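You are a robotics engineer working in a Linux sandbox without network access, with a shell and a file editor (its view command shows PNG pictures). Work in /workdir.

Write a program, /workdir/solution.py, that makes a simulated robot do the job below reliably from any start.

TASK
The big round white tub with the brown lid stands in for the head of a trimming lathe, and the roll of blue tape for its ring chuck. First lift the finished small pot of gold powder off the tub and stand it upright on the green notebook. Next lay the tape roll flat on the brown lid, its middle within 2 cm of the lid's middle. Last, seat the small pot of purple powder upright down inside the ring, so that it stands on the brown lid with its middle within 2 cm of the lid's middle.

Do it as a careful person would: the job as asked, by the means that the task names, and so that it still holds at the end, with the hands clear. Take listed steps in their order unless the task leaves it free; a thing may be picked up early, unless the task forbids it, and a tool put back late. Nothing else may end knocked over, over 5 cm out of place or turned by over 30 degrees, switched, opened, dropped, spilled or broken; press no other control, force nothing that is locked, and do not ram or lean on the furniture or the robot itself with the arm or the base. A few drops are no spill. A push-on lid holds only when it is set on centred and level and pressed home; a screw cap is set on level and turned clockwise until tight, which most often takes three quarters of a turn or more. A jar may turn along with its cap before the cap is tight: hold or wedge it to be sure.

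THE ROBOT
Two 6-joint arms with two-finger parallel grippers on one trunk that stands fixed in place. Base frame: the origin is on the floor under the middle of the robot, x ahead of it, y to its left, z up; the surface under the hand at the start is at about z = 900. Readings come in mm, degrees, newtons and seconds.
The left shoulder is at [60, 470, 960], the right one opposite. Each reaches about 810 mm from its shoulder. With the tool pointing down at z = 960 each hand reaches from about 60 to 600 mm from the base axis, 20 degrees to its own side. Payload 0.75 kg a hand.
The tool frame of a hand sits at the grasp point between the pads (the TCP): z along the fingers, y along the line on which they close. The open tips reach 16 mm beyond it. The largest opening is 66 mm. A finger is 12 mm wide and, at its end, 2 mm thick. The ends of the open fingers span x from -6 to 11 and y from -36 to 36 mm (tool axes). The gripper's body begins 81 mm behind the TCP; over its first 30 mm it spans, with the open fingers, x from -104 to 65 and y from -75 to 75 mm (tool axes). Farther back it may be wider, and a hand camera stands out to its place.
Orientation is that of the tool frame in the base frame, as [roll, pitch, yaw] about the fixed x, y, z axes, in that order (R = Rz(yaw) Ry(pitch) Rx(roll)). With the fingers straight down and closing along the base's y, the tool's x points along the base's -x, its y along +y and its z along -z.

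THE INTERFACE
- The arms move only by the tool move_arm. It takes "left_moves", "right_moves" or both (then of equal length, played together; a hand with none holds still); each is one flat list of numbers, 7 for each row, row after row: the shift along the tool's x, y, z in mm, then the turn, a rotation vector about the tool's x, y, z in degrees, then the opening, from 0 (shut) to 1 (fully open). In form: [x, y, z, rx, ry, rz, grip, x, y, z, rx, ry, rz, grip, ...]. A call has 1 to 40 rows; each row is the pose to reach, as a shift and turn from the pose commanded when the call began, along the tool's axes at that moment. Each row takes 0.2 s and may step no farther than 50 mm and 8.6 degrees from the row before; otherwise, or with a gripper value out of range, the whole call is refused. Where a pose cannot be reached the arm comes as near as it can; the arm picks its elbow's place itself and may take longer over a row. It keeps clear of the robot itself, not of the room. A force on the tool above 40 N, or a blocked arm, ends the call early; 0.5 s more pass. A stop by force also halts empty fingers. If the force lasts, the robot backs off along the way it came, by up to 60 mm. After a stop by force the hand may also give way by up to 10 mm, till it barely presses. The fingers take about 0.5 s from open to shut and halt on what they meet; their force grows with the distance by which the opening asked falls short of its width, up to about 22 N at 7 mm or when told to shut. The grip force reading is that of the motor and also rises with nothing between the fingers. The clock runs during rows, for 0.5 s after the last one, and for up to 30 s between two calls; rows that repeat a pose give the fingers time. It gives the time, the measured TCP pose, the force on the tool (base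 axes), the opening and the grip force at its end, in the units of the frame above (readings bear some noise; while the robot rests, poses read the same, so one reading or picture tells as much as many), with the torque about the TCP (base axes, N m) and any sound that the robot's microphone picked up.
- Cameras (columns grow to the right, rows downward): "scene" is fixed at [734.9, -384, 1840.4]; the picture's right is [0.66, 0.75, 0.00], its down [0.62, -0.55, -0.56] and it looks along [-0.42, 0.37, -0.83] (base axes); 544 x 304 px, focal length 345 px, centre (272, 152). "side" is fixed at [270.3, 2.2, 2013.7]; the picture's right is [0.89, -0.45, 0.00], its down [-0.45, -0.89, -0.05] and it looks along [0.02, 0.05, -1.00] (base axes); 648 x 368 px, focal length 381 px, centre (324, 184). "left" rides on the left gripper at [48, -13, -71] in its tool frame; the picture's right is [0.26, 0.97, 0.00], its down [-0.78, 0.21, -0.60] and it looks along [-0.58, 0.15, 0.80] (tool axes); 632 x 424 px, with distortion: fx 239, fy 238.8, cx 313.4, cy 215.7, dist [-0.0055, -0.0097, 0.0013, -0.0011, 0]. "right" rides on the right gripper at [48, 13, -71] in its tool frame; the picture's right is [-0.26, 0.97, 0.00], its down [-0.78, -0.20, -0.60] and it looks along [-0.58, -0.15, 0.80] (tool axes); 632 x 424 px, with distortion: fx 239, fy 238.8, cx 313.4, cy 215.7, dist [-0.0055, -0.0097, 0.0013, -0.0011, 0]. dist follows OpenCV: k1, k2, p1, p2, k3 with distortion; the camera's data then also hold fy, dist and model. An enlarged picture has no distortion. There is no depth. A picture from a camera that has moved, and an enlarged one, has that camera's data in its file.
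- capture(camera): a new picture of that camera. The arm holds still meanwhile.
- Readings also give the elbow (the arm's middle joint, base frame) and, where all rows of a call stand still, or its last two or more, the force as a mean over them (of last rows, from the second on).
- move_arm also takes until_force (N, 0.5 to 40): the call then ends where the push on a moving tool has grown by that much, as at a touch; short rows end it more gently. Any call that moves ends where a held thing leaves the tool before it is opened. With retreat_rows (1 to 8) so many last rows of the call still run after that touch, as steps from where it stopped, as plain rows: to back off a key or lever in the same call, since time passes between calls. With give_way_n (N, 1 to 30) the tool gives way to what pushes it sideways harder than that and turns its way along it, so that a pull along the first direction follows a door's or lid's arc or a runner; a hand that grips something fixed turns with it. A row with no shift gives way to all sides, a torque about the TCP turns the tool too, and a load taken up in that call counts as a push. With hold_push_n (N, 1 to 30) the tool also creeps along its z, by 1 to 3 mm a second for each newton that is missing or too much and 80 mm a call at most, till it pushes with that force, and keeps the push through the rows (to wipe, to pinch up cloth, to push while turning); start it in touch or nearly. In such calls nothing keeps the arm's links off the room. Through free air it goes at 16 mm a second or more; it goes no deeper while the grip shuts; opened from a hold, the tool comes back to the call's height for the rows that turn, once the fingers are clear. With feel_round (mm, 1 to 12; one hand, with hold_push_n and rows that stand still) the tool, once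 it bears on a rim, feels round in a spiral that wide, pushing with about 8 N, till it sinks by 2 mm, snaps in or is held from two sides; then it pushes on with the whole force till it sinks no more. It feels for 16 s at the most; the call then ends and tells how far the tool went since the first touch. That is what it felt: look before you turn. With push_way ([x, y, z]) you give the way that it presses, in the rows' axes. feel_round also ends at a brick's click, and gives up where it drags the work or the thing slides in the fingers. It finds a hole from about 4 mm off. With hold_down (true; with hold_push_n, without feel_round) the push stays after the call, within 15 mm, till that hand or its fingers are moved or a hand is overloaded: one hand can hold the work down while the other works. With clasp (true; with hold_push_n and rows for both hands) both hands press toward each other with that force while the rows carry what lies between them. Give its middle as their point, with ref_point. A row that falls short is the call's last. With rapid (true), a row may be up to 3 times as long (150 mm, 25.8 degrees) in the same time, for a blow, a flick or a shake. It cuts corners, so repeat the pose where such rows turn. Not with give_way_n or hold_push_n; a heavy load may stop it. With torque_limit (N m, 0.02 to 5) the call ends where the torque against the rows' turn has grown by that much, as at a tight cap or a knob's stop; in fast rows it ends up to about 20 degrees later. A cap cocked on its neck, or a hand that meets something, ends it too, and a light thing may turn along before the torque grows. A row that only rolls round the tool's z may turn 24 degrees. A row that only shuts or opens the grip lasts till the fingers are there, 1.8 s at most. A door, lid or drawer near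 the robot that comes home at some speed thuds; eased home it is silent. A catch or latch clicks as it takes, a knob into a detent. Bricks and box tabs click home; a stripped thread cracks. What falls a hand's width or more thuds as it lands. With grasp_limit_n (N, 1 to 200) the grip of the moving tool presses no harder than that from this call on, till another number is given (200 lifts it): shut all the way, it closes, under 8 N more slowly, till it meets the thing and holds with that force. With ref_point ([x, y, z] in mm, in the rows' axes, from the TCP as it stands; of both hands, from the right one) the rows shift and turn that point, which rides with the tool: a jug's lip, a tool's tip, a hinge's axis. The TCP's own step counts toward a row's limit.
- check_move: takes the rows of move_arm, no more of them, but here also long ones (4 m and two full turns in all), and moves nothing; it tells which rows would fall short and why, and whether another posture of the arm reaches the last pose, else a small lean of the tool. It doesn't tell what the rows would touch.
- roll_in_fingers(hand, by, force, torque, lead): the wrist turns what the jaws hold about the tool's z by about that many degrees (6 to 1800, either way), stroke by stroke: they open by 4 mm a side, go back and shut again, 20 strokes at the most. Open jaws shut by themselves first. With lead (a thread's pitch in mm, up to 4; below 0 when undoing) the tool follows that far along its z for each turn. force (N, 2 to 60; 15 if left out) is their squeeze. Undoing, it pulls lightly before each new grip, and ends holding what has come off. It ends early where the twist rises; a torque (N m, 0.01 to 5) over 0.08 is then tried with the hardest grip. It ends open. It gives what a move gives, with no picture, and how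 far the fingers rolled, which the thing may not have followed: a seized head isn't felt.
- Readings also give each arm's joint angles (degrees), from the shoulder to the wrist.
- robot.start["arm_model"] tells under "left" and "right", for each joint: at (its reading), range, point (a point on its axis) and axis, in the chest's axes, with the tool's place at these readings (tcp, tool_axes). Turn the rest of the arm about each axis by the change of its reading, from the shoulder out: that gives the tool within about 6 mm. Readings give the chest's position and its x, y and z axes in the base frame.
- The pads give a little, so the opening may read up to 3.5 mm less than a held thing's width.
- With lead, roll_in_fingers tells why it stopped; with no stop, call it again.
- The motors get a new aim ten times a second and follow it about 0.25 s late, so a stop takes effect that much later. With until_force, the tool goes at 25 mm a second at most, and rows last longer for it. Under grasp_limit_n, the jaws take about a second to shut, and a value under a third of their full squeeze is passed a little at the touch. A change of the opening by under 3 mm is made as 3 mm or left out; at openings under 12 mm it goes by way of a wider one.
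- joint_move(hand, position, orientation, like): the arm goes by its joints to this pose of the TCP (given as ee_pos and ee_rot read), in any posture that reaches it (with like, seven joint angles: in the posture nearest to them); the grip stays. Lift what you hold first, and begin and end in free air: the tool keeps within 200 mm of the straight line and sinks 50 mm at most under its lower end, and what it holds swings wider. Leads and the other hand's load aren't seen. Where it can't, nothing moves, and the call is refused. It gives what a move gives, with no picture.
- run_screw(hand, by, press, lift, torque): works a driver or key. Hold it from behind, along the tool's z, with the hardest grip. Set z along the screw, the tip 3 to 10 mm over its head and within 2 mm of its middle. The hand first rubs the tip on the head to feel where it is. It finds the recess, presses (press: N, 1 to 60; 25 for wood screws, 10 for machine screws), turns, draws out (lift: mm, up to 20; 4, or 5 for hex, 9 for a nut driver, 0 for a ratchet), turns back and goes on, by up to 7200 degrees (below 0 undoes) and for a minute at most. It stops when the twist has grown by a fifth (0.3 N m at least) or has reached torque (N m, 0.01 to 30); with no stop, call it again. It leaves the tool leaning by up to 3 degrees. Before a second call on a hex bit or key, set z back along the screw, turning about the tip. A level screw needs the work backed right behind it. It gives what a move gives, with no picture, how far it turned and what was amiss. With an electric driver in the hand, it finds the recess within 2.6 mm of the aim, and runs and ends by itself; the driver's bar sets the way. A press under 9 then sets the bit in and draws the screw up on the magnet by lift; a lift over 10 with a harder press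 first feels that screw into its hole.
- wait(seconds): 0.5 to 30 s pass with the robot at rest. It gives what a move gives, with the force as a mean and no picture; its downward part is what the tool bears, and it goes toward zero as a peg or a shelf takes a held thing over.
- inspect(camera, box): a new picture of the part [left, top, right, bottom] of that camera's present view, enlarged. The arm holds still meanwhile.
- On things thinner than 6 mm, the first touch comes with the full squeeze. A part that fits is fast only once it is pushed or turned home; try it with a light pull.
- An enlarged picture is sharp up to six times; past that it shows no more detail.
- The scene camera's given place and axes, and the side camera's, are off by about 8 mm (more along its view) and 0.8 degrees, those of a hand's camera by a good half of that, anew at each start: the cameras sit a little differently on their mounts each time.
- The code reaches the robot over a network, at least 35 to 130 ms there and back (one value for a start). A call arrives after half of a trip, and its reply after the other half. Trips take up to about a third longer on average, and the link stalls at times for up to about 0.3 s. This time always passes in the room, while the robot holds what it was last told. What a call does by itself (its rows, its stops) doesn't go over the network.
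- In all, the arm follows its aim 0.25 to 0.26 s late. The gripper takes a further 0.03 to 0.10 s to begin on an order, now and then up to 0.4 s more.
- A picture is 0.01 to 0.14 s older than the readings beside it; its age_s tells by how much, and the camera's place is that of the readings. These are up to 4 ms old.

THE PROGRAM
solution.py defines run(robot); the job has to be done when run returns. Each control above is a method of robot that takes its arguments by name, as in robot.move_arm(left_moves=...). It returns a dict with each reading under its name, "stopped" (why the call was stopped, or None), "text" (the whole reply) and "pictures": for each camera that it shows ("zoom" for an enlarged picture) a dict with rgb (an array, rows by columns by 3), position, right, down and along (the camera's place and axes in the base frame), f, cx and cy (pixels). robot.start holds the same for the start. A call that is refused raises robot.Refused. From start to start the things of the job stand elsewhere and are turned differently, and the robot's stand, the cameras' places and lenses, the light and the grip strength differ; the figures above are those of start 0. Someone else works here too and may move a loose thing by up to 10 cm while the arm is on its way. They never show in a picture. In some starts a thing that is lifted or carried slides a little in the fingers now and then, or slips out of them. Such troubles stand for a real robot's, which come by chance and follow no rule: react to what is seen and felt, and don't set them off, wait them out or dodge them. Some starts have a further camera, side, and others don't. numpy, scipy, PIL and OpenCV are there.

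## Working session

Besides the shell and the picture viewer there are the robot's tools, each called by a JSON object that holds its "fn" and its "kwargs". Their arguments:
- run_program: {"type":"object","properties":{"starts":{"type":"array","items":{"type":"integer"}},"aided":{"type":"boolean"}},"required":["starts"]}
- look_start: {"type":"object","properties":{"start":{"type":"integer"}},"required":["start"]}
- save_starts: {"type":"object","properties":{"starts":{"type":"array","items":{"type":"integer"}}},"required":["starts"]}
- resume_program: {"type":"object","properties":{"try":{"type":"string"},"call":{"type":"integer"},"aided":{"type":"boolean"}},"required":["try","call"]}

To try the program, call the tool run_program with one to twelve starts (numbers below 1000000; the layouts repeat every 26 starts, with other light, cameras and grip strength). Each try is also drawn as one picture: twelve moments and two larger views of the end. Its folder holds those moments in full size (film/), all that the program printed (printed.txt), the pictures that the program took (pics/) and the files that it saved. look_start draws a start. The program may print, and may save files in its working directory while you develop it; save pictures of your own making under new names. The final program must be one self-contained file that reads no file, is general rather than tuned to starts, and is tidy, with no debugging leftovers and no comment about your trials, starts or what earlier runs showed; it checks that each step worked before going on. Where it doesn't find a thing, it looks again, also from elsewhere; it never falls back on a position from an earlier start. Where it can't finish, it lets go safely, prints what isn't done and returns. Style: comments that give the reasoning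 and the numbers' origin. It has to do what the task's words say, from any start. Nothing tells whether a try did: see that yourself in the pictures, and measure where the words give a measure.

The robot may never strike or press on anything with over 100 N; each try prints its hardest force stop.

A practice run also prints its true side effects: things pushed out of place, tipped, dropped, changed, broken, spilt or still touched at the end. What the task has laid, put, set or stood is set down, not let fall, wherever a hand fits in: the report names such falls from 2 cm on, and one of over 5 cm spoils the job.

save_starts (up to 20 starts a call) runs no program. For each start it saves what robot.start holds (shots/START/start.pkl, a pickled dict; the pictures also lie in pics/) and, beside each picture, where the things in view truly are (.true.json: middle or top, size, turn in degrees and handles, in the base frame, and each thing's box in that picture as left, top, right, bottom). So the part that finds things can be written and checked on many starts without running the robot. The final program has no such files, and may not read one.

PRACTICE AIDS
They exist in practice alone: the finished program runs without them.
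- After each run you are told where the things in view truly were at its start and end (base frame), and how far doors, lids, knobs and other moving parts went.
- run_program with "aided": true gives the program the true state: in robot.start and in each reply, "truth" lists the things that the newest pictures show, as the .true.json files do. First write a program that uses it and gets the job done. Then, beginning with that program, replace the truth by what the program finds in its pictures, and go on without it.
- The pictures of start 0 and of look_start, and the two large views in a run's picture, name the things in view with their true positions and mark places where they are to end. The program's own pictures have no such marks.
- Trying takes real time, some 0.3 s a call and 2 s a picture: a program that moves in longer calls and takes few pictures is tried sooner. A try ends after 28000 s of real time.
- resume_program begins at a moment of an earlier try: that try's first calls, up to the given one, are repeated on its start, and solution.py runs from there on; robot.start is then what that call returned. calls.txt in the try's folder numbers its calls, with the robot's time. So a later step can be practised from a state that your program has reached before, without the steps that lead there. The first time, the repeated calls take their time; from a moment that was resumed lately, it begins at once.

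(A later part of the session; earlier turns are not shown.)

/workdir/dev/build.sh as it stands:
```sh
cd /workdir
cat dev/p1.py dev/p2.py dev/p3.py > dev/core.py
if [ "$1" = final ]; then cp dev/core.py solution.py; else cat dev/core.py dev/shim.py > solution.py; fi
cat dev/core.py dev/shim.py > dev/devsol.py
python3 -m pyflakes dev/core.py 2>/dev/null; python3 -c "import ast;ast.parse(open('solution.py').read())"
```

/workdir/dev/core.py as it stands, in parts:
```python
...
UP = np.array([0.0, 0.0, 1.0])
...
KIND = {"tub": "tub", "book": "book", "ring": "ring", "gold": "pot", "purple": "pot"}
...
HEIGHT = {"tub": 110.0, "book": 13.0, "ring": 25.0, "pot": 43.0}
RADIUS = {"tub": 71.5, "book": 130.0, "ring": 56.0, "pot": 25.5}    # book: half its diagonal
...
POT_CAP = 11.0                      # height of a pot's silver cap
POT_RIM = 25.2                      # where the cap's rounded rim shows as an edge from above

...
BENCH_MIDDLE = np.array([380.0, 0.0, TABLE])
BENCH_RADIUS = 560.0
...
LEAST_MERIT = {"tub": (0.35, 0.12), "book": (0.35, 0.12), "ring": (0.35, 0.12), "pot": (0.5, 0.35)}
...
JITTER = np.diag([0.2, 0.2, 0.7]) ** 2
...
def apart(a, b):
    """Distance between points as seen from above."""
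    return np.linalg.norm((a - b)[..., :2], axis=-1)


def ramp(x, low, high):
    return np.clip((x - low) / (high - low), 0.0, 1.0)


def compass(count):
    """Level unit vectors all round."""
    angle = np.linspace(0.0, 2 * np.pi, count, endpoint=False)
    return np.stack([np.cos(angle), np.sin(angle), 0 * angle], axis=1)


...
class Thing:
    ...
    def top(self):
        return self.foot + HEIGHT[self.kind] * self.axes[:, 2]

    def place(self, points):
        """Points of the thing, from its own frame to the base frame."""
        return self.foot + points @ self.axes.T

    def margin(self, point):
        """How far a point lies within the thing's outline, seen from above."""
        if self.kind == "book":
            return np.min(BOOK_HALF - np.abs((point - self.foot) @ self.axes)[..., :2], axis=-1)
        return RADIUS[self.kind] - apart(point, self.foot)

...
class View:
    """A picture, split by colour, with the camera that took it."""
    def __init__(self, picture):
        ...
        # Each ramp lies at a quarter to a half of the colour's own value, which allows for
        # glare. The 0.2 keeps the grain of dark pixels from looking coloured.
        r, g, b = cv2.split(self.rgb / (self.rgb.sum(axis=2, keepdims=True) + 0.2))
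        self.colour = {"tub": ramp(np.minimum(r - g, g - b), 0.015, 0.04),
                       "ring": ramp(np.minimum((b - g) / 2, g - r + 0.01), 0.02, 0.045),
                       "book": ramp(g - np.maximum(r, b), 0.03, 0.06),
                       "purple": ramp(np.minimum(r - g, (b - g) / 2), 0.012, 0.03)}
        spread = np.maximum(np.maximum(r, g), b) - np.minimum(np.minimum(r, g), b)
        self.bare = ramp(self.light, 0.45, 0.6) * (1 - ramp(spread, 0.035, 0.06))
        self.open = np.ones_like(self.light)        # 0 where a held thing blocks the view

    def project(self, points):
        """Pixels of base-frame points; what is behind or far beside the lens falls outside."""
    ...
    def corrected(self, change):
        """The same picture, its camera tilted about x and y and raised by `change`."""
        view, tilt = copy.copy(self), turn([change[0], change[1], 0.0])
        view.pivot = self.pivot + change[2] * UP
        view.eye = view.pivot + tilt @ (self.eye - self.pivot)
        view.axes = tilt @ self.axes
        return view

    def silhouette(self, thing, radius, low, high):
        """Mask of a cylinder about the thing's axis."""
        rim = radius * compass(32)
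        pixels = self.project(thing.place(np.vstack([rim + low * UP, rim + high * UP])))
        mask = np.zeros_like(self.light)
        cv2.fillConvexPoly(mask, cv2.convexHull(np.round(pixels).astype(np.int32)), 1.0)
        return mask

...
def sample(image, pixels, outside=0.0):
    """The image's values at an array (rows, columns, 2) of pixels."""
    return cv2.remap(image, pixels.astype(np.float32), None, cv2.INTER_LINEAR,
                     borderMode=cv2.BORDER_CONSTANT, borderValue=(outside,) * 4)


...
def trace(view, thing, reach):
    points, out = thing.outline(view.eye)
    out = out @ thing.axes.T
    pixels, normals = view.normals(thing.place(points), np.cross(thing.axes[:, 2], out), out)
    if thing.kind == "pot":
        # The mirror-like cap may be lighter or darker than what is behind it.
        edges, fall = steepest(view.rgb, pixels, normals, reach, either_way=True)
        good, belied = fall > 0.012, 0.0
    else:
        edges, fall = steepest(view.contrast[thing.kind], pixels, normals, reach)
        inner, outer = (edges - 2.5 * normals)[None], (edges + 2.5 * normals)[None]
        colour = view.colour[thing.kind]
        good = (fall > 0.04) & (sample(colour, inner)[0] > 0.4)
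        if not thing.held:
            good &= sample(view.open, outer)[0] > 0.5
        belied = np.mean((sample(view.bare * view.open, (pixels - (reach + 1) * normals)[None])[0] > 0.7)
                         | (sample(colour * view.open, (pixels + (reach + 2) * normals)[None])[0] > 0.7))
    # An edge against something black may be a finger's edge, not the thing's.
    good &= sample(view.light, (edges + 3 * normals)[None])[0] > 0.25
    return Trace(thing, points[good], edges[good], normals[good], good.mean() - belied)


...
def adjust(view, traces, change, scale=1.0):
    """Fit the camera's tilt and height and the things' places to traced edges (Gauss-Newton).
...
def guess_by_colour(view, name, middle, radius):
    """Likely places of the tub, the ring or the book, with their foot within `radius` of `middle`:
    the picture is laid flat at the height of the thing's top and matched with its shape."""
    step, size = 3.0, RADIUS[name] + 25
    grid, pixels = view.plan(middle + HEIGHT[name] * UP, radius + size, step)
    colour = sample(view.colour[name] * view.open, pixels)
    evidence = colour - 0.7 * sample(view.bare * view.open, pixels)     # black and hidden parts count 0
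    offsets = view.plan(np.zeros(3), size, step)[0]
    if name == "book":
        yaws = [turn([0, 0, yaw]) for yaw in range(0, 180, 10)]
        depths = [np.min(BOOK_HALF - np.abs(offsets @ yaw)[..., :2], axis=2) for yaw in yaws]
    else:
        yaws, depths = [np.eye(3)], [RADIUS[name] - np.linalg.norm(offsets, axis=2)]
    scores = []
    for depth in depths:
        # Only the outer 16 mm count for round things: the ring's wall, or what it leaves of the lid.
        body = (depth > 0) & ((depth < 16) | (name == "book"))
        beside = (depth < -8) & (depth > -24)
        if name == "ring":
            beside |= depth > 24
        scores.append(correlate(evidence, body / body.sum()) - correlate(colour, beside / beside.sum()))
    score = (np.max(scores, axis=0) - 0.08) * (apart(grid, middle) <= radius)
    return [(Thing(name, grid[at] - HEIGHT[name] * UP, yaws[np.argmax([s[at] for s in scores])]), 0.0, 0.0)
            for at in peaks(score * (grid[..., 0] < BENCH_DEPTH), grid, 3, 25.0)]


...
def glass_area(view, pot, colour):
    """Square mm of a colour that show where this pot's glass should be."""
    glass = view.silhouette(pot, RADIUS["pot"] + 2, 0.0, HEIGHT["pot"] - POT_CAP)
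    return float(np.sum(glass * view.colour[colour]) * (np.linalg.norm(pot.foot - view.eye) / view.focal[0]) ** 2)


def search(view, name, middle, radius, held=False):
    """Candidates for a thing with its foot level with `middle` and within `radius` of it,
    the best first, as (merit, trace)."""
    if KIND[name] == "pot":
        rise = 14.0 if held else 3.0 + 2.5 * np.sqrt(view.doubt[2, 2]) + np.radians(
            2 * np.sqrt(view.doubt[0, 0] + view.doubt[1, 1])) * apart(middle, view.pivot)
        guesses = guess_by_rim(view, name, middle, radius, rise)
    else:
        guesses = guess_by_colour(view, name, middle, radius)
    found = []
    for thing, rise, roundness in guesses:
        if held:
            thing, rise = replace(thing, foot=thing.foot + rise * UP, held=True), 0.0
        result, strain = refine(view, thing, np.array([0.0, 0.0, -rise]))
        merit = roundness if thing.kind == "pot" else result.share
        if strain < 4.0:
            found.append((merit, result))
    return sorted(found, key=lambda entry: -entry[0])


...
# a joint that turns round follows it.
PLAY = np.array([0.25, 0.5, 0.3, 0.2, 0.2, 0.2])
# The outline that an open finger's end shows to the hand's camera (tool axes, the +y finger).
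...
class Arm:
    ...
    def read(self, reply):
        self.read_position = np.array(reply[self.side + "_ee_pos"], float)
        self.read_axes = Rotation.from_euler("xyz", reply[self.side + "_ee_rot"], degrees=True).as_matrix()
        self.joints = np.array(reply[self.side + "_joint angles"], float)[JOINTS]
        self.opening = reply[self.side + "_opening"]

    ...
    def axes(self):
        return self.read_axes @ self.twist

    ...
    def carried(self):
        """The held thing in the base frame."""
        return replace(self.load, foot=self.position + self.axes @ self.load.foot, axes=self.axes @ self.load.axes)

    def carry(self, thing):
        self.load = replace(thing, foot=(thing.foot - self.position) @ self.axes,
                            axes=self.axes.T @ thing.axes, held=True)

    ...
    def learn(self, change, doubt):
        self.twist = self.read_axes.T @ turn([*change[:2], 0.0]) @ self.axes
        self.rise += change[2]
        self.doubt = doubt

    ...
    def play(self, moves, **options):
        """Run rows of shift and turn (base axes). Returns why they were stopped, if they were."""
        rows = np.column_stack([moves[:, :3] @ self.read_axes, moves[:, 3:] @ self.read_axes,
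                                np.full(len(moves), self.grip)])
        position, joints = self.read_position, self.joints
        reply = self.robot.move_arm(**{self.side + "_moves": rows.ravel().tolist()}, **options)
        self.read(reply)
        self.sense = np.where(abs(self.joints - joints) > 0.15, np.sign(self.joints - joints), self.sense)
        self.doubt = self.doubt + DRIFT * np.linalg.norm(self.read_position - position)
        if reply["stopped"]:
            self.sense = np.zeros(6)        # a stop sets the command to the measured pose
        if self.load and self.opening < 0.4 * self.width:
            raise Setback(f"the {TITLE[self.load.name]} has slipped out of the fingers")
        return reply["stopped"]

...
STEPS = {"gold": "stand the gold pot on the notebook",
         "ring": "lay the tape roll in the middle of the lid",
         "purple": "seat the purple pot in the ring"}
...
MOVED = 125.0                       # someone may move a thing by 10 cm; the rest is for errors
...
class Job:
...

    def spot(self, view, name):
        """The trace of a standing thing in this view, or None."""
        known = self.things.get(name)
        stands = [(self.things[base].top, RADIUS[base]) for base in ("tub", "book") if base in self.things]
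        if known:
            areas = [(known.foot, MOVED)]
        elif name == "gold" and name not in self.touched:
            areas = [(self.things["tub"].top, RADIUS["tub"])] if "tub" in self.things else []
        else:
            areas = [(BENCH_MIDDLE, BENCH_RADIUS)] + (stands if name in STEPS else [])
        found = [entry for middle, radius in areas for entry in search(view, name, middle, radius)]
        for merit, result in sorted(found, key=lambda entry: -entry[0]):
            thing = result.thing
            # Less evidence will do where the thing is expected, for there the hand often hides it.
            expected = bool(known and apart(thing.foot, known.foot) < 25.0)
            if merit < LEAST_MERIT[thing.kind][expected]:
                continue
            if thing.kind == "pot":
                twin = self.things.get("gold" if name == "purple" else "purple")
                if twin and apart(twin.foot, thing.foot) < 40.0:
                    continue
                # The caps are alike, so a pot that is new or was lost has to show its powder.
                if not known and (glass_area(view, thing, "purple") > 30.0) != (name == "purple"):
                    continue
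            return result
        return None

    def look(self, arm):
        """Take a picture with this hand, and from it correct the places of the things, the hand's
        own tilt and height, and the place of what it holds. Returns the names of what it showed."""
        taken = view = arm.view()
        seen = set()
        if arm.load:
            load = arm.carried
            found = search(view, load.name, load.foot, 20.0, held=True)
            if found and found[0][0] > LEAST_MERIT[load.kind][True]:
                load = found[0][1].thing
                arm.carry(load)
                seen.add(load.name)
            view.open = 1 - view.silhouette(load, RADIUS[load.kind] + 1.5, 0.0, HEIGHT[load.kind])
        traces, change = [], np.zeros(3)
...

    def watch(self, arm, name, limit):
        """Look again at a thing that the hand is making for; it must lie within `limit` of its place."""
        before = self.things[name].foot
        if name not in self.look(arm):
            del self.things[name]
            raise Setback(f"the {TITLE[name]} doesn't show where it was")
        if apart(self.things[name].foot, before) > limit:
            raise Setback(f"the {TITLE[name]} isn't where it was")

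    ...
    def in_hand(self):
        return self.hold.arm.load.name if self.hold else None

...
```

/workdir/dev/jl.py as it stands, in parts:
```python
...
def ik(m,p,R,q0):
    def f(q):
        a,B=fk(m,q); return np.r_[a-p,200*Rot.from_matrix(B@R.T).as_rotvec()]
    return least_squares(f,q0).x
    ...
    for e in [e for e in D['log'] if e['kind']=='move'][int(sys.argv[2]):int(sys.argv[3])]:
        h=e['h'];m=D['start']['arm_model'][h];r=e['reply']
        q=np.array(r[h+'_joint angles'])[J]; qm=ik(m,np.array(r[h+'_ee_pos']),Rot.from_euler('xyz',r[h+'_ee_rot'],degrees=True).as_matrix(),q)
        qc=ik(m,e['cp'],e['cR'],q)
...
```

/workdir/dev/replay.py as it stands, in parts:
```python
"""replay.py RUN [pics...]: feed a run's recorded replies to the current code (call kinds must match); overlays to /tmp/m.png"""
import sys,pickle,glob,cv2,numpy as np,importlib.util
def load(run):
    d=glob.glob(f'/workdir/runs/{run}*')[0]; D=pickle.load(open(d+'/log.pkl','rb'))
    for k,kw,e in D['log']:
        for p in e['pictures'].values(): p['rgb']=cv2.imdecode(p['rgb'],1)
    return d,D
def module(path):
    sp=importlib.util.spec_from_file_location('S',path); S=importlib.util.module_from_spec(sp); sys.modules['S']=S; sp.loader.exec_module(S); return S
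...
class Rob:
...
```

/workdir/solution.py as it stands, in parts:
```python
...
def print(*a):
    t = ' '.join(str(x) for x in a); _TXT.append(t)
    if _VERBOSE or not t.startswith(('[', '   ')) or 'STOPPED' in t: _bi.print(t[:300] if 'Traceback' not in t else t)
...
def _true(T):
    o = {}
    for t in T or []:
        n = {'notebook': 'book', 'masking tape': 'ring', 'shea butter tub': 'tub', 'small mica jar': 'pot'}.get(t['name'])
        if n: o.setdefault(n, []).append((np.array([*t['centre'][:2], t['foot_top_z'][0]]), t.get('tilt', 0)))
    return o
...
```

```bash
cd /workdir; cat > dev/lag.py <<'E'
import sys;sys.path.insert(0,'dev')
from replay import load
import numpy as np
from jl import *
import matplotlib; matplotlib.use('Agg'); import matplotlib.pyplot as plt
rows=[]
for run in sys.argv[1:]:
    d,D=load(run); C={};Q={};QC={}
    pose=lambda e,h:(np.array(e[h+'_ee_pos']),Rot.from_euler('xyz',e[h+'_ee_rot'],degrees=True).as_matrix())
    for h in('left','right'): C[h]=pose(D['start'],h)
    for k,kw,e in D['log']:
        if k!='move_arm': continue
        h='left' if 'left_moves' in kw else 'right'; m=D['start']['arm_model'][h]
        r=np.array(kw[h+'_moves']).reshape(-1,7)[-1]; p,R=C[h]
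        C[h]=(p+R@r[:3],R@Rot.from_rotvec(r[3:6],degrees=True).as_matrix())
        if e['stopped']: C[h]=pose(e,h)
        q=np.array(e[h+'_joint angles'])[J]; qm=ik(m,*pose(e,h),q); qc=ik(m,*C[h],q)
        if h in Q: rows.append((qc-qm,qm-Q[h],qc-QC[h],QC[h]-Q[h],np.full(6,h=='left'),np.full(6,qm[1])))
        Q[h]=qm;QC[h]=qc
A=np.array(rows); np.save('/tmp/lag.npy',A)
f,ax=plt.subplots(3,6,figsize=(20,10))
for j in range(6):
    ax[0,j].scatter(np.arcsinh(A[:,1,j]/.2),A[:,0,j],c=A[:,5,j],s=10); ax[0,j].set_title(f'j{j} lag vs asinh(dq/.2)');ax[0,j].grid()
    x=A[:,2,j]+A[:,3,j]; k=abs(x)<2.5
    ax[1,j].scatter(x[k],A[k,1,j],c=A[k,5,j],s=10); ax[1,j].set_title('dq vs (cmd-q_before)');ax[1,j].grid()
    ax[2,j].plot(A[:,0,j],'.-')
plt.tight_layout();plt.savefig('/tmp/m.png',dpi=85)
E
python3 dev/lag.py 005_start0 005_start1
```

```text
Traceback (most recent call last):
  File "/workdir/dev/lag.py", line 5, in <module>
    import matplotlib; matplotlib.use('Agg'); import matplotlib.pyplot as plt
    ^^^^^^^^^^^^^^^^^
ModuleNotFoundError: No module named 'matplotlib'
```

View /tmp/m.png

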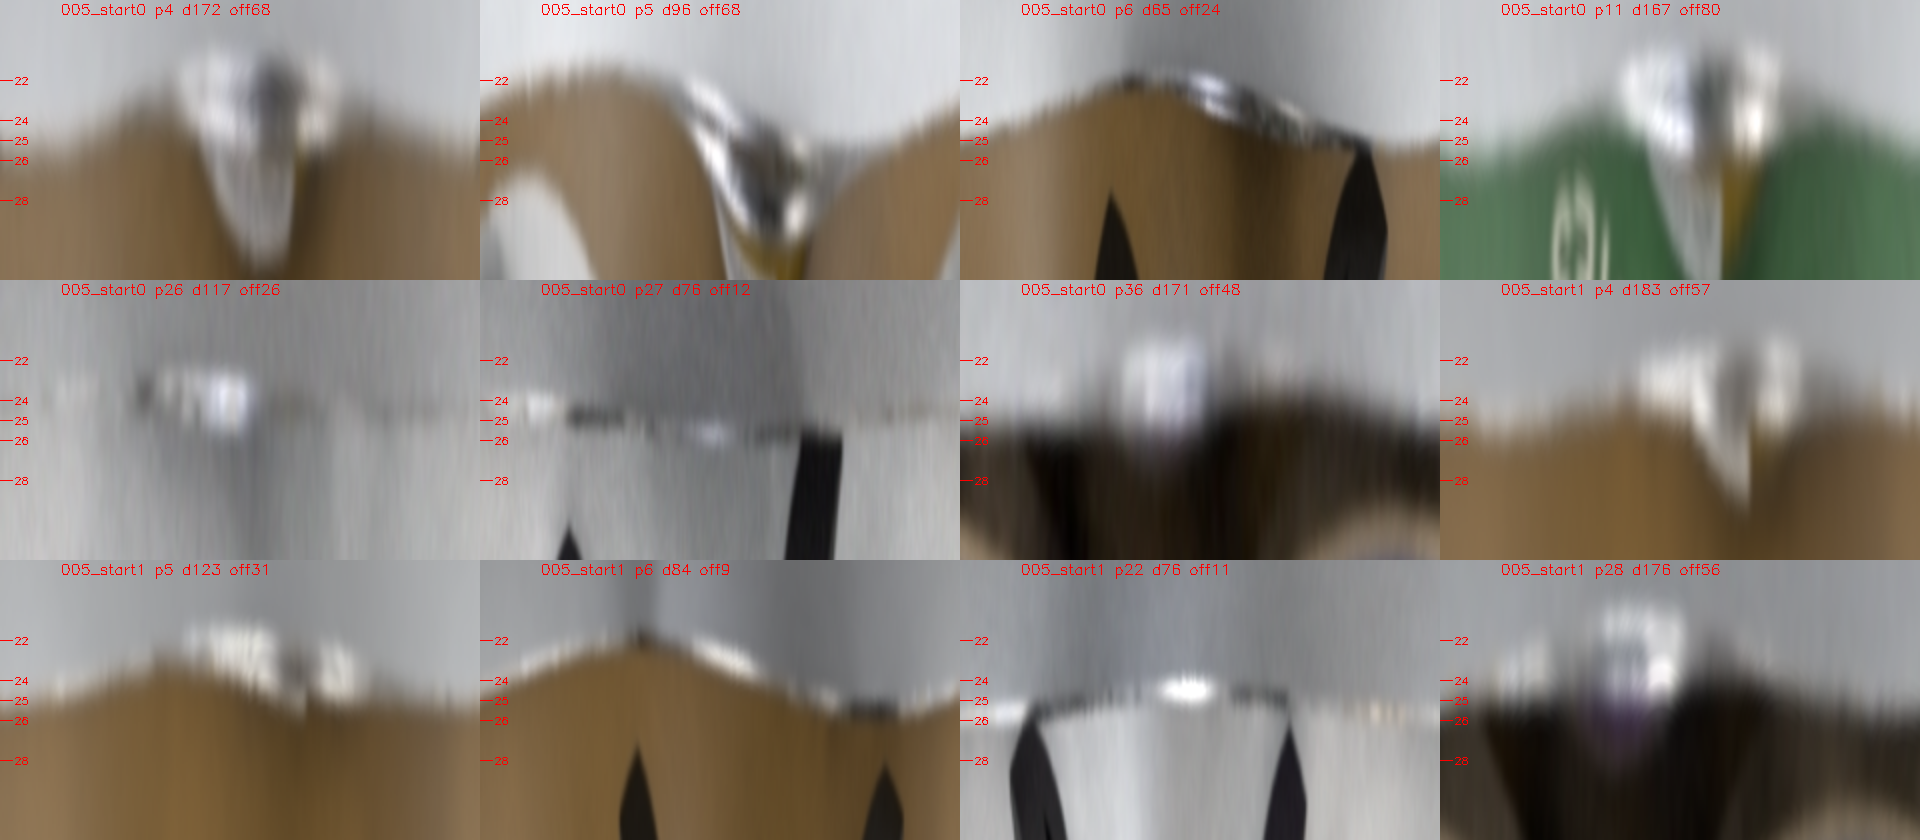

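```bash
cd /workdir; cat > dev/plot.py <<'E'
import cv2,numpy as np
def scat(x,y,c=None,title='',xl=None,yl=None,W=300,H=260,step=0.5):
    im=np.full((H,W,3),255,np.uint8); xl=xl or (min(x),max(x)); yl=yl or (min(y),max(y))
    X=lambda v:int((v-xl[0])/(xl[1]-xl[0])*(W-1)); Y=lambda v:int((yl[1]-v)/(yl[1]-yl[0])*(H-1))
    for v in np.arange(np.ceil(yl[0]/step)*step,yl[1],step): cv2.line(im,(0,Y(v)),(W,Y(v)),(0,0,0) if abs(v)<1e-9 else (220,220,220)); cv2.putText(im,f'{v:g}',(0,Y(v)),0,.3,(0,0,0))
    cv2.line(im,(X(0),0),(X(0),H),(0,0,0))
    for i,(a,b) in enumerate(zip(x,y)): cv2.circle(im,(X(a),Y(b)),2,(200,0,0) if c is None else (int(255*(1-c[i])),0,int(255*c[i])),-1)
    cv2.putText(im,title,(20,12),0,.4,(0,100,0)); cv2.rectangle(im,(0,0),(W-1,H-1),(0,0,0)); return im
E
python3 - <<'E'
s=open('/workdir/dev/lag.py').read()
s=s.replace("import matplotlib; matplotlib.use('Agg'); import matplotlib.pyplot as plt","from plot import *")
s=s[:s.index('f,ax=')]+'''
c=np.clip((A[:,5,0]+30)/65,0,1)
r1=[scat(np.arcsinh(A[:,1,j]/.2),A[:,0,j],c,f'j{j} lag vs asinh(dq/.2)',(-6,6),(-1.8,1.8)) for j in range(6)]
r2=[scat(A[:,2,j]+A[:,3,j],A[:,1,j],c,'dq vs cmd-q_before (+-2.5)',(-2.5,2.5),(-2.5,2.5)) for j in range(6)]
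cv2.imwrite('/tmp/m.png',np.vstack([np.hstack(r1),np.hstack(r2)]))
'''
open('/workdir/dev/lag.py','w').write(s)
E
python3 dev/lag.py 005_start0 005_start1
```

```text
(no output)
```

View /tmp/m.png

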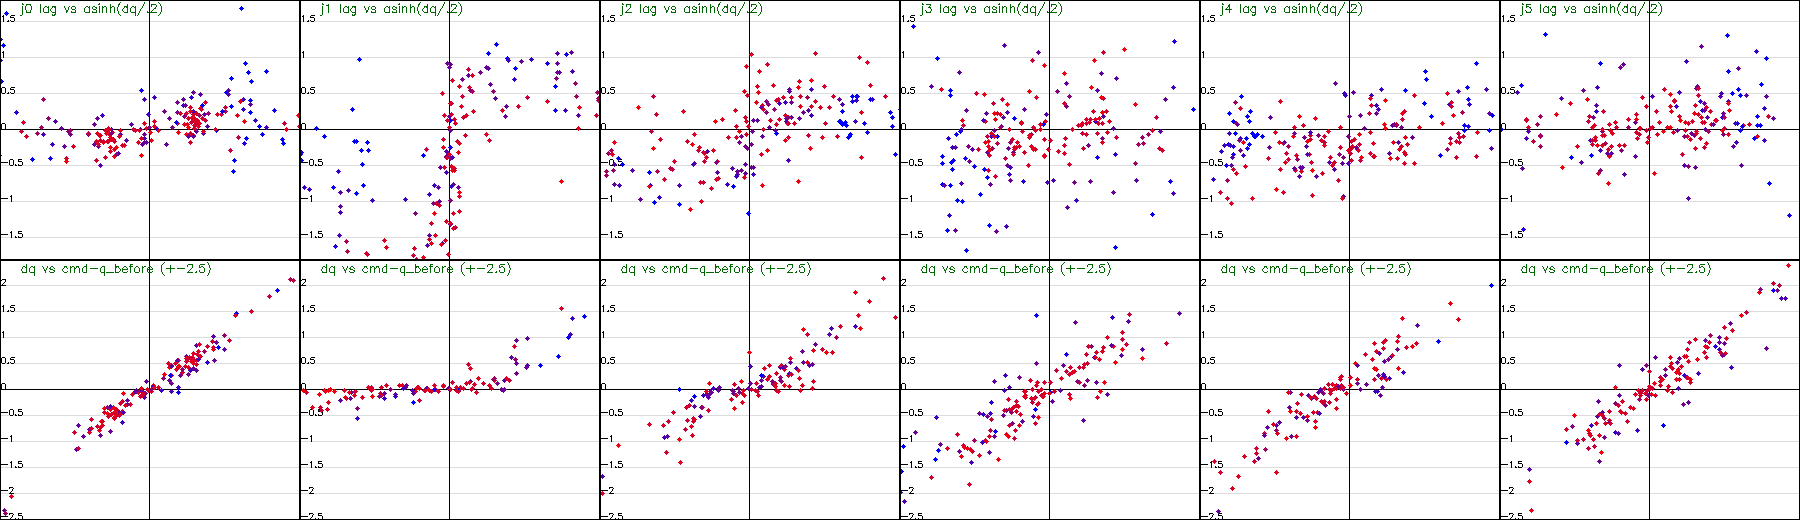

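```bash
cd /workdir; python3 - <<'E'
import re
def sub(f,a,b):
    s=open(f).read(); assert s.count(a)==1,(a,s.count(a)); open(f,'w').write(s.replace(a,b))
sub('dev/p2.py','[0.25, 0.5, 0.3, 0.2, 0.2, 0.2]','[0.1, 0.85, 0.28, 0.05, 0.05, 0.05]')
sub('dev/p1.py','POT_RIM = 25.2 ','POT_RIM = 24.0 ')
sub('dev/p1.py','''            good &= sample(view.open, outer)[0] > 0.5
''','''            good &= sample(view.open, outer)[0] > 0.5
        if thing.kind == "tub":         # the ring lies on the lid, so their border is the ring's edge
            good &= sample(view.colour["ring"], outer)[0] < 0.4
''')
sub('dev/p1.py','def search(view, name, middle, radius, held=False):','def search(view, name, middle, radius, known=None):')
sub('dev/p1.py','''    if KIND[name] == "pot":
        rise = 14.0''','''    held = bool(known and known.held)
    if KIND[name] == "pot":
        rise = 14.0''')
sub('dev/p1.py','''        guesses = guess_by_colour(view, name, middle, radius)
''','''        # A thing that is mostly hidden matches its shape badly, but may still be traced from its last place.
        guesses = guess_by_colour(view, name, middle, radius) + ([(known, 0.0, 0.0)] if known else [])
''')
sub('dev/p1.py','''            thing, rise = replace(thing, foot=thing.foot + rise * UP, held=True), 0.0''','''            thing, rise = replace(known, foot=thing.foot + rise * UP), 0.0''')
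s=open('dev/p3.py').read()
a=s.index('    def spot(self, view, name):'); b=s.index('    def watch(self')
s=s[:a]+'''    def spot(self, view, name):
        """The trace of a standing thing in this view, or None."""
        known = self.things.get(name)
        stands = [(self.things[base].top, RADIUS[base]) for base in ("tub", "book") if base in self.things]
        if known:
            areas = [(known.foot, MOVED)]
        elif name == "gold" and name not in self.touched:
            areas = [(self.things["tub"].top, RADIUS["tub"])] if "tub" in self.things else []
        else:
            areas = [(BENCH_MIDDLE, BENCH_RADIUS)] + (stands if name in STEPS else [])
        options = []
        for merit, result in (entry for area in areas for entry in search(view, name, *area, known)):
            thing = result.thing
            # Less evidence will do where the thing is expected, for there the hand often hides it.
            expected = bool(known and apart(thing.foot, known.foot) < 25.0)
            if merit < LEAST_MERIT[thing.kind][expected]:
                continue
            if thing.kind == "pot" and not expected:
                # The caps are alike, so a pot in a new place has to show its powder. Gold passes
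                # for the lid's brown.
                purple, gold = (glass_area(view, thing, colour) > 30.0 for colour in ("purple", "tub"))
                if not (purple if name == "purple" else gold and not purple):
                    continue
            options.append((merit + 0.15 * expected, result))
        return max(options, key=lambda option: option[0])[1] if options else None

    def look(self, arm):
        """Take a picture with this hand, and from it correct the places of the things, the hand's
        own tilt and height, and the place of what it holds. Returns the names of what it showed."""
        taken = view = arm.view()
        seen = set()
        if arm.load:
            load = arm.carried
            found = search(view, load.name, load.foot, 20.0, load)
            if found and found[0][0] > LEAST_MERIT[load.kind][True]:
                load = found[0][1].thing
                arm.carry(load)
                seen.add(load.name)
            view.open = 1 - view.silhouette(load, RADIUS[load.kind] + 1.5, 0.0, HEIGHT[load.kind])
        # The large coloured things come first: they fix the camera's pose, which the faint caps need.
        traces, change = [], np.zeros(3)
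        for names in (("tub", "book", "ring"), ("gold", "purple")):
            traces += filter(None, (self.spot(view, name) for name in names if name != self.in_hand()))
            change, _, things = adjust(taken, traces, change)
            # What fits only with a camera pose of its own is a look-alike.
            traces = [trace(taken.corrected(change), thing, 2.5) for thing in things]
            traces = [found for found in traces if found.share > 0.1]
            change, doubt, things = adjust(taken, traces, change)
            traces = [replace(found, thing=thing) for found, thing in zip(traces, things)]
            self.things.update({thing.name: thing for thing in things})
            view = taken.corrected(change)
            view.doubt = doubt + JITTER
        arm.learn(change, doubt)
        return seen | {thing.name for thing in things}

'''+s[b:]
open('dev/p3.py','w').write(s)
E
sh dev/build.sh
cat > dev/cand.py <<'E'
"""Re-run the *current* vision on the recorded looks of runs (each with the state that the run's own code had before that look)."""
import sys,copy,pickle,os;sys.path.insert(0,'dev')
from replay import *
def dataset(run):
    d=glob.glob(f'/workdir/runs/{run}*')[0]; f=d+'/looks.pkl'
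    if os.path.exists(f): return pickle.load(open(f,'rb'))
    d,D=load(run); S=module(d+'/solution.py'); r=Rob(D); S.print=lambda *a:None; out=[]
    def hook(job,arm,seen):
        e=r.L[r.i-1][2]; T=S._true(e.get('truth'))
        pic=dict(e['pictures'][arm.side]); pic['rgb']=cv2.imencode('.png',pic['rgb'])[1]
        out.append(dict(run=run,n=job.robot.npic,pic=pic,eye=arm.position+arm.axes@arm.lens,axes=arm.axes@arm.mount_axes,pivot=arm.position,T=T,seen=seen,
            things={k:(t.foot,t.axes) for k,t in job.things.items()},load=arm.load and (arm.load.name,arm.carried.foot,arm.carried.axes)))
    S._HOOK=hook
    try: S.run(r)
    except End: pass
    pickle.dump(out,open(f,'wb')); return out
def view(S,e):
    v=S.View({**e['pic'],'rgb':cv2.imdecode(e['pic']['rgb'],1)}); v.eye,v.axes,v.pivot=e['eye'],e['axes'],e['pivot']; v.doubt=np.diag([.6,.6,3.])**2
    if e['load']:
        t=S.Thing(*e['load'],True); v.open=1-v.silhouette(t,S.RADIUS[t.kind]+1.5,0,S.HEIGHT[t.kind])
    return v
E
python3 - <<'E'
import sys;sys.path.insert(0,'/workdir/dev')
from cand import *
np.set_printoptions(precision=1,suppress=True,linewidth=200)
L=dataset('005_start2'); e=L[-1]; print(e['things']['gold'][0])
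S=module('/workdir/dev/core.py'); v=view(S,e)
for m,t in S.search(v,'gold',L[-2]['things']['gold'][0],125): print(round(m,2),round(t.share,2),t.thing.foot)
E
```

```text
[ 384.1  159.6 1010. ]
0.93 0.32 [ 383.2  153.9 1010. ]
0.9 0.94 [ 410.2   42.3 1010. ]
0.65 0.88 [ 383.1  147.1 1010. ]
0.36 0.54 [ 463.9   -9.  1010. ]
```

```bash
cd /workdir; cat > dev/ed.py <<'E'
def sub(f,a,b):
    f='/workdir/dev/'+f; s=open(f).read(); assert s.count(a)==1,(a,s.count(a)); open(f,'w').write(s.replace(a,b))
def between(f,a,b,new):
    f='/workdir/dev/'+f; s=open(f).read(); i=s.index(a); j=s.index(b,i) if b else len(s); open(f,'w').write(s[:i]+new+s[j:])
E
python3 - <<'E'
import sys;sys.path.insert(0,'/workdir/dev')
from ed import *
sub('p1.py','''        self.bare = ramp(self.light, 0.45, 0.6) * (1 - ramp(spread, 0.035, 0.06))
''','''        self.grey = ramp(self.light, 0.25, 0.35) * (1 - ramp(spread, 0.035, 0.06))
        self.bare = ramp(self.light, 0.45, 0.6) * self.grey
''')
sub('p1.py','''        good, belied = fall > 0.012, 0.0
''','''        good = fall > 0.012
        face = view.project(thing.top + np.multiply.outer([7, 13, 19], compass(16)) @ thing.axes.T)
        belied = 1 - sample(view.grey * (1 if thing.held else view.open), face).mean()
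''')
sub('p1.py','merit = roundness if thing.kind == "pot" else result.share','merit = min(roundness, result.share)\n        result.dbg = (roundness, strain)')
sub('p1.py','[np.argmax([s[at] for s in scores])]), 0.0, 0.0)','[np.argmax([s[at] for s in scores])]), 0.0, 1.0)')
sub('p1.py','[(known, 0.0, 0.0)]','[(known, 0.0, 1.0)]')
sub('p3.py','''            if merit < LEAST_MERIT[thing.kind][expected]:
                continue
''','''            if merit < LEAST_MERIT[thing.kind][expected] or not self.supported(thing):
                continue
''')
sub('p3.py','''    def spot(self, view, name):''','''    def supported(self, thing):
        """Whether what lies under the thing's middle agrees with the height it's taken to stand at."""
        for base in (self.things[name] for name in ("tub", "book") if name in self.things):
            on_top = abs(thing.foot[2] - base.top[2]) < 5.0
            if thing.name in STEPS and (base.margin(thing.foot) < -15.0 if on_top else base.margin(thing.foot) > 15.0):
                return False
        return True

    def spot(self, view, name):''')
E
sh dev/build.sh
cat > dev/stats.py <<'E'
import sys;sys.path.insert(0,'dev')
from cand import *
from multiprocessing import Pool
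np.set_printoptions(precision=2,suppress=True,linewidth=200)
cv2.setNumThreads(1)
def one(run):
    L=dataset(run); S=module('/workdir/dev/core.py'); rows=[]; off=np.zeros(3)
    for e in L:
        v=view(S,e); T=e['T']
        # arm's xy offset from the best seen big thing
        for n in ('tub','ring','book'):
            if n in e['seen'] and n in e['things'] and n in T:
                d=e['things'][n][0]-T[n][0][0]
                if np.linalg.norm(d)<25: off=d*[1,1,0]; break
        for kind in ('tub','ring','book','pot'):
            for f,tilt in T.get(kind,[]):
                if tilt>3 or min(abs(f[2]-z) for z in (900,913,1010))>1.5: continue
                if e['load'] and S.KIND[e['load'][0]]==kind and S.apart(e['load'][1],f)<30: continue
                name='gold' if kind=='pot' else kind
                for m,t in S.search(v,name,f+off,125):
                    d=min(S.apart(t.thing.foot,g+off) for g,_ in T[kind])
                    rows.append((kind,run,e['n'],m,t.share,*t.dbg,d,S.apart(t.thing.foot,v.eye),S.glass_area(v,t.thing,'purple') if kind=='pot' else 0))
    return rows
if __name__=='__main__':
    R=sum(Pool(2).map(one,sys.argv[1:]),[]); pickle.dump(R,open('/tmp/stats.pkl','wb'))
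    for kind in ('tub','ring','book','pot'):
        good=[r for r in R if r[0]==kind and r[7]<15]; bad=[r for r in R if r[0]==kind and r[7]>=25]
        print(kind,len(good),len(bad),'good pct',np.percentile([r[3] for r in good],[2,10,25,50,90]))
        for r in sorted(bad,key=lambda r:-r[3])[:7]: print('   bad',r[1:3],np.array(r[3:]))
        if kind=='pot':
            for r in sorted([r for r in good if r[8]<110],key=lambda r:r[3])[:10]: print('   weak',r[1:3],np.array(r[3:]))
E
time python3 dev/stats.py 005_start0 005_start1 005_start2
```

```text
tub 75 17 good pct [0.14 0.19 0.39 0.54 0.8 ]
   bad ('005_start0', 29) [  0.     0.     1.     0.    56.36 339.85   0.  ]
   bad ('005_start0', 31) [  0.     0.     1.     0.    56.36 341.64   0.  ]
   bad ('005_start0', 29) [ -0.02  -0.02   1.     0.    74.28 361.73   0.  ]
   bad ('005_start0', 30) [ -0.14  -0.14   1.     0.    39.12 101.82   0.  ]
   bad ('005_start0', 32) [-0.17 -0.17  1.    0.   39.12 96.75  0.  ]
   bad ('005_start1', 6) [ -0.18  -0.18   1.     0.01 107.65 103.92   0.  ]
   bad ('005_start0', 7) [ -0.18  -0.18   1.     0.    48.37 308.76   0.  ]
ring 43 18 good pct [0.23 0.3  0.6  0.81 0.96]
   bad ('005_start0', 28) [  0.03   0.03   1.     0.03 105.88 140.83   0.  ]
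   bad ('005_start0', 30) [  0.01   0.01   1.     0.06 106.83 157.47   0.  ]
   bad ('005_start1', 24) [  0.     0.     1.     0.02  95.09 401.08   0.  ]
   bad ('005_start0', 6) [ -0.03  -0.03   1.     0.15  91.26 246.57   0.  ]
   bad ('005_start0', 35) [ -0.07  -0.07   1.     0.01  96.13 102.3    0.  ]
   bad ('005_start0', 28) [ -0.12  -0.12   1.     0.24 128.03 177.61   0.  ]
   bad ('005_start1', 27) [ -0.15  -0.15   1.     0.13  90.97 100.31   0.  ]
book 54 79 good pct [-0.2   0.16  0.32  0.67  0.88]
   bad ('005_start0', 25) [  0.5    0.5    1.     0.05  27.3  383.44   0.  ]
   bad ('005_start0', 18) [  0.34   0.34   1.     0.09  41.73 506.48   0.  ]
   bad ('005_start0', 7) [  0.33   0.33   1.     0.1   43.9  107.45   0.  ]
   bad ('005_start0', 29) [  0.28   0.28   1.     0.13  37.77 450.66   0.  ]
   bad ('005_start0', 31) [  0.27   0.27   1.     0.2   38.62 447.62   0.  ]
   bad ('005_start0', 4) [  0.25   0.25   1.     0.01  45.62 207.15   0.  ]
   bad ('005_start0', 10) [ 0.25  0.25  1.    0.11 43.43 38.72  0.  ]
pot 89 257 good pct [0.17 0.35 0.42 0.65 0.91]
   bad ('005_start1', 23) [  0.83   0.83   0.9    0.46  25.8  345.39   0.  ]
   bad ('005_start1', 17) [  0.46   0.5    0.46   0.15  47.51 134.95  33.64]
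   bad ('005_start1', 16) [  0.46   0.46   0.49   0.05  54.99 136.02   0.42]
   bad ('005_start1', 29) [  0.45   0.45   0.45   0.07 107.34 161.14   0.  ]
   bad ('005_start1', 18) [  0.45   0.65   0.45   0.03 122.76 308.54   0.  ]
   bad ('005_start1', 17) [  0.44   0.44   0.47   0.02  86.17 263.6    0.  ]
   bad ('005_start1', 30) [  0.44   0.44   0.47   0.17 107.86 160.75   0.  ]
   weak ('005_start0', 36) [ 0.17  0.17  0.98  0.05  2.87 46.98  0.57]
   weak ('005_start0', 37) [ 0.18  0.18  0.98  0.04  2.12 47.61  0.13]
   weak ('005_start1', 22) [ 0.18  0.18  0.28  0.44 11.54 27.44 33.66]
   weak ('005_start0', 38) [ 0.25  0.25  0.98  0.06  2.46 47.11  0.83]
   weak ('005_start0', 27) [ 0.28  0.59  0.28  0.26 11.83 24.23  0.04]
   weak ('005_start1', 30) [ 0.28  0.28  0.42  0.07 14.64 54.22 51.65]
   weak ('005_start1', 18) [  0.32   0.49   0.32   0.03  12.68 107.27   0.  ]
   weak ('005_start1', 30) [ 0.32  0.32  0.97  0.12  1.03 57.82 52.06]
   weak ('005_start0', 25) [ 0.38  0.78  0.38  0.15 13.03 39.67  0.13]
   weak ('005_start1', 29) [ 0.4   0.4   0.98  0.    0.61 57.42 54.35]
real	0m46.612s
user	1m25.556s
sys	0m1.416s
```

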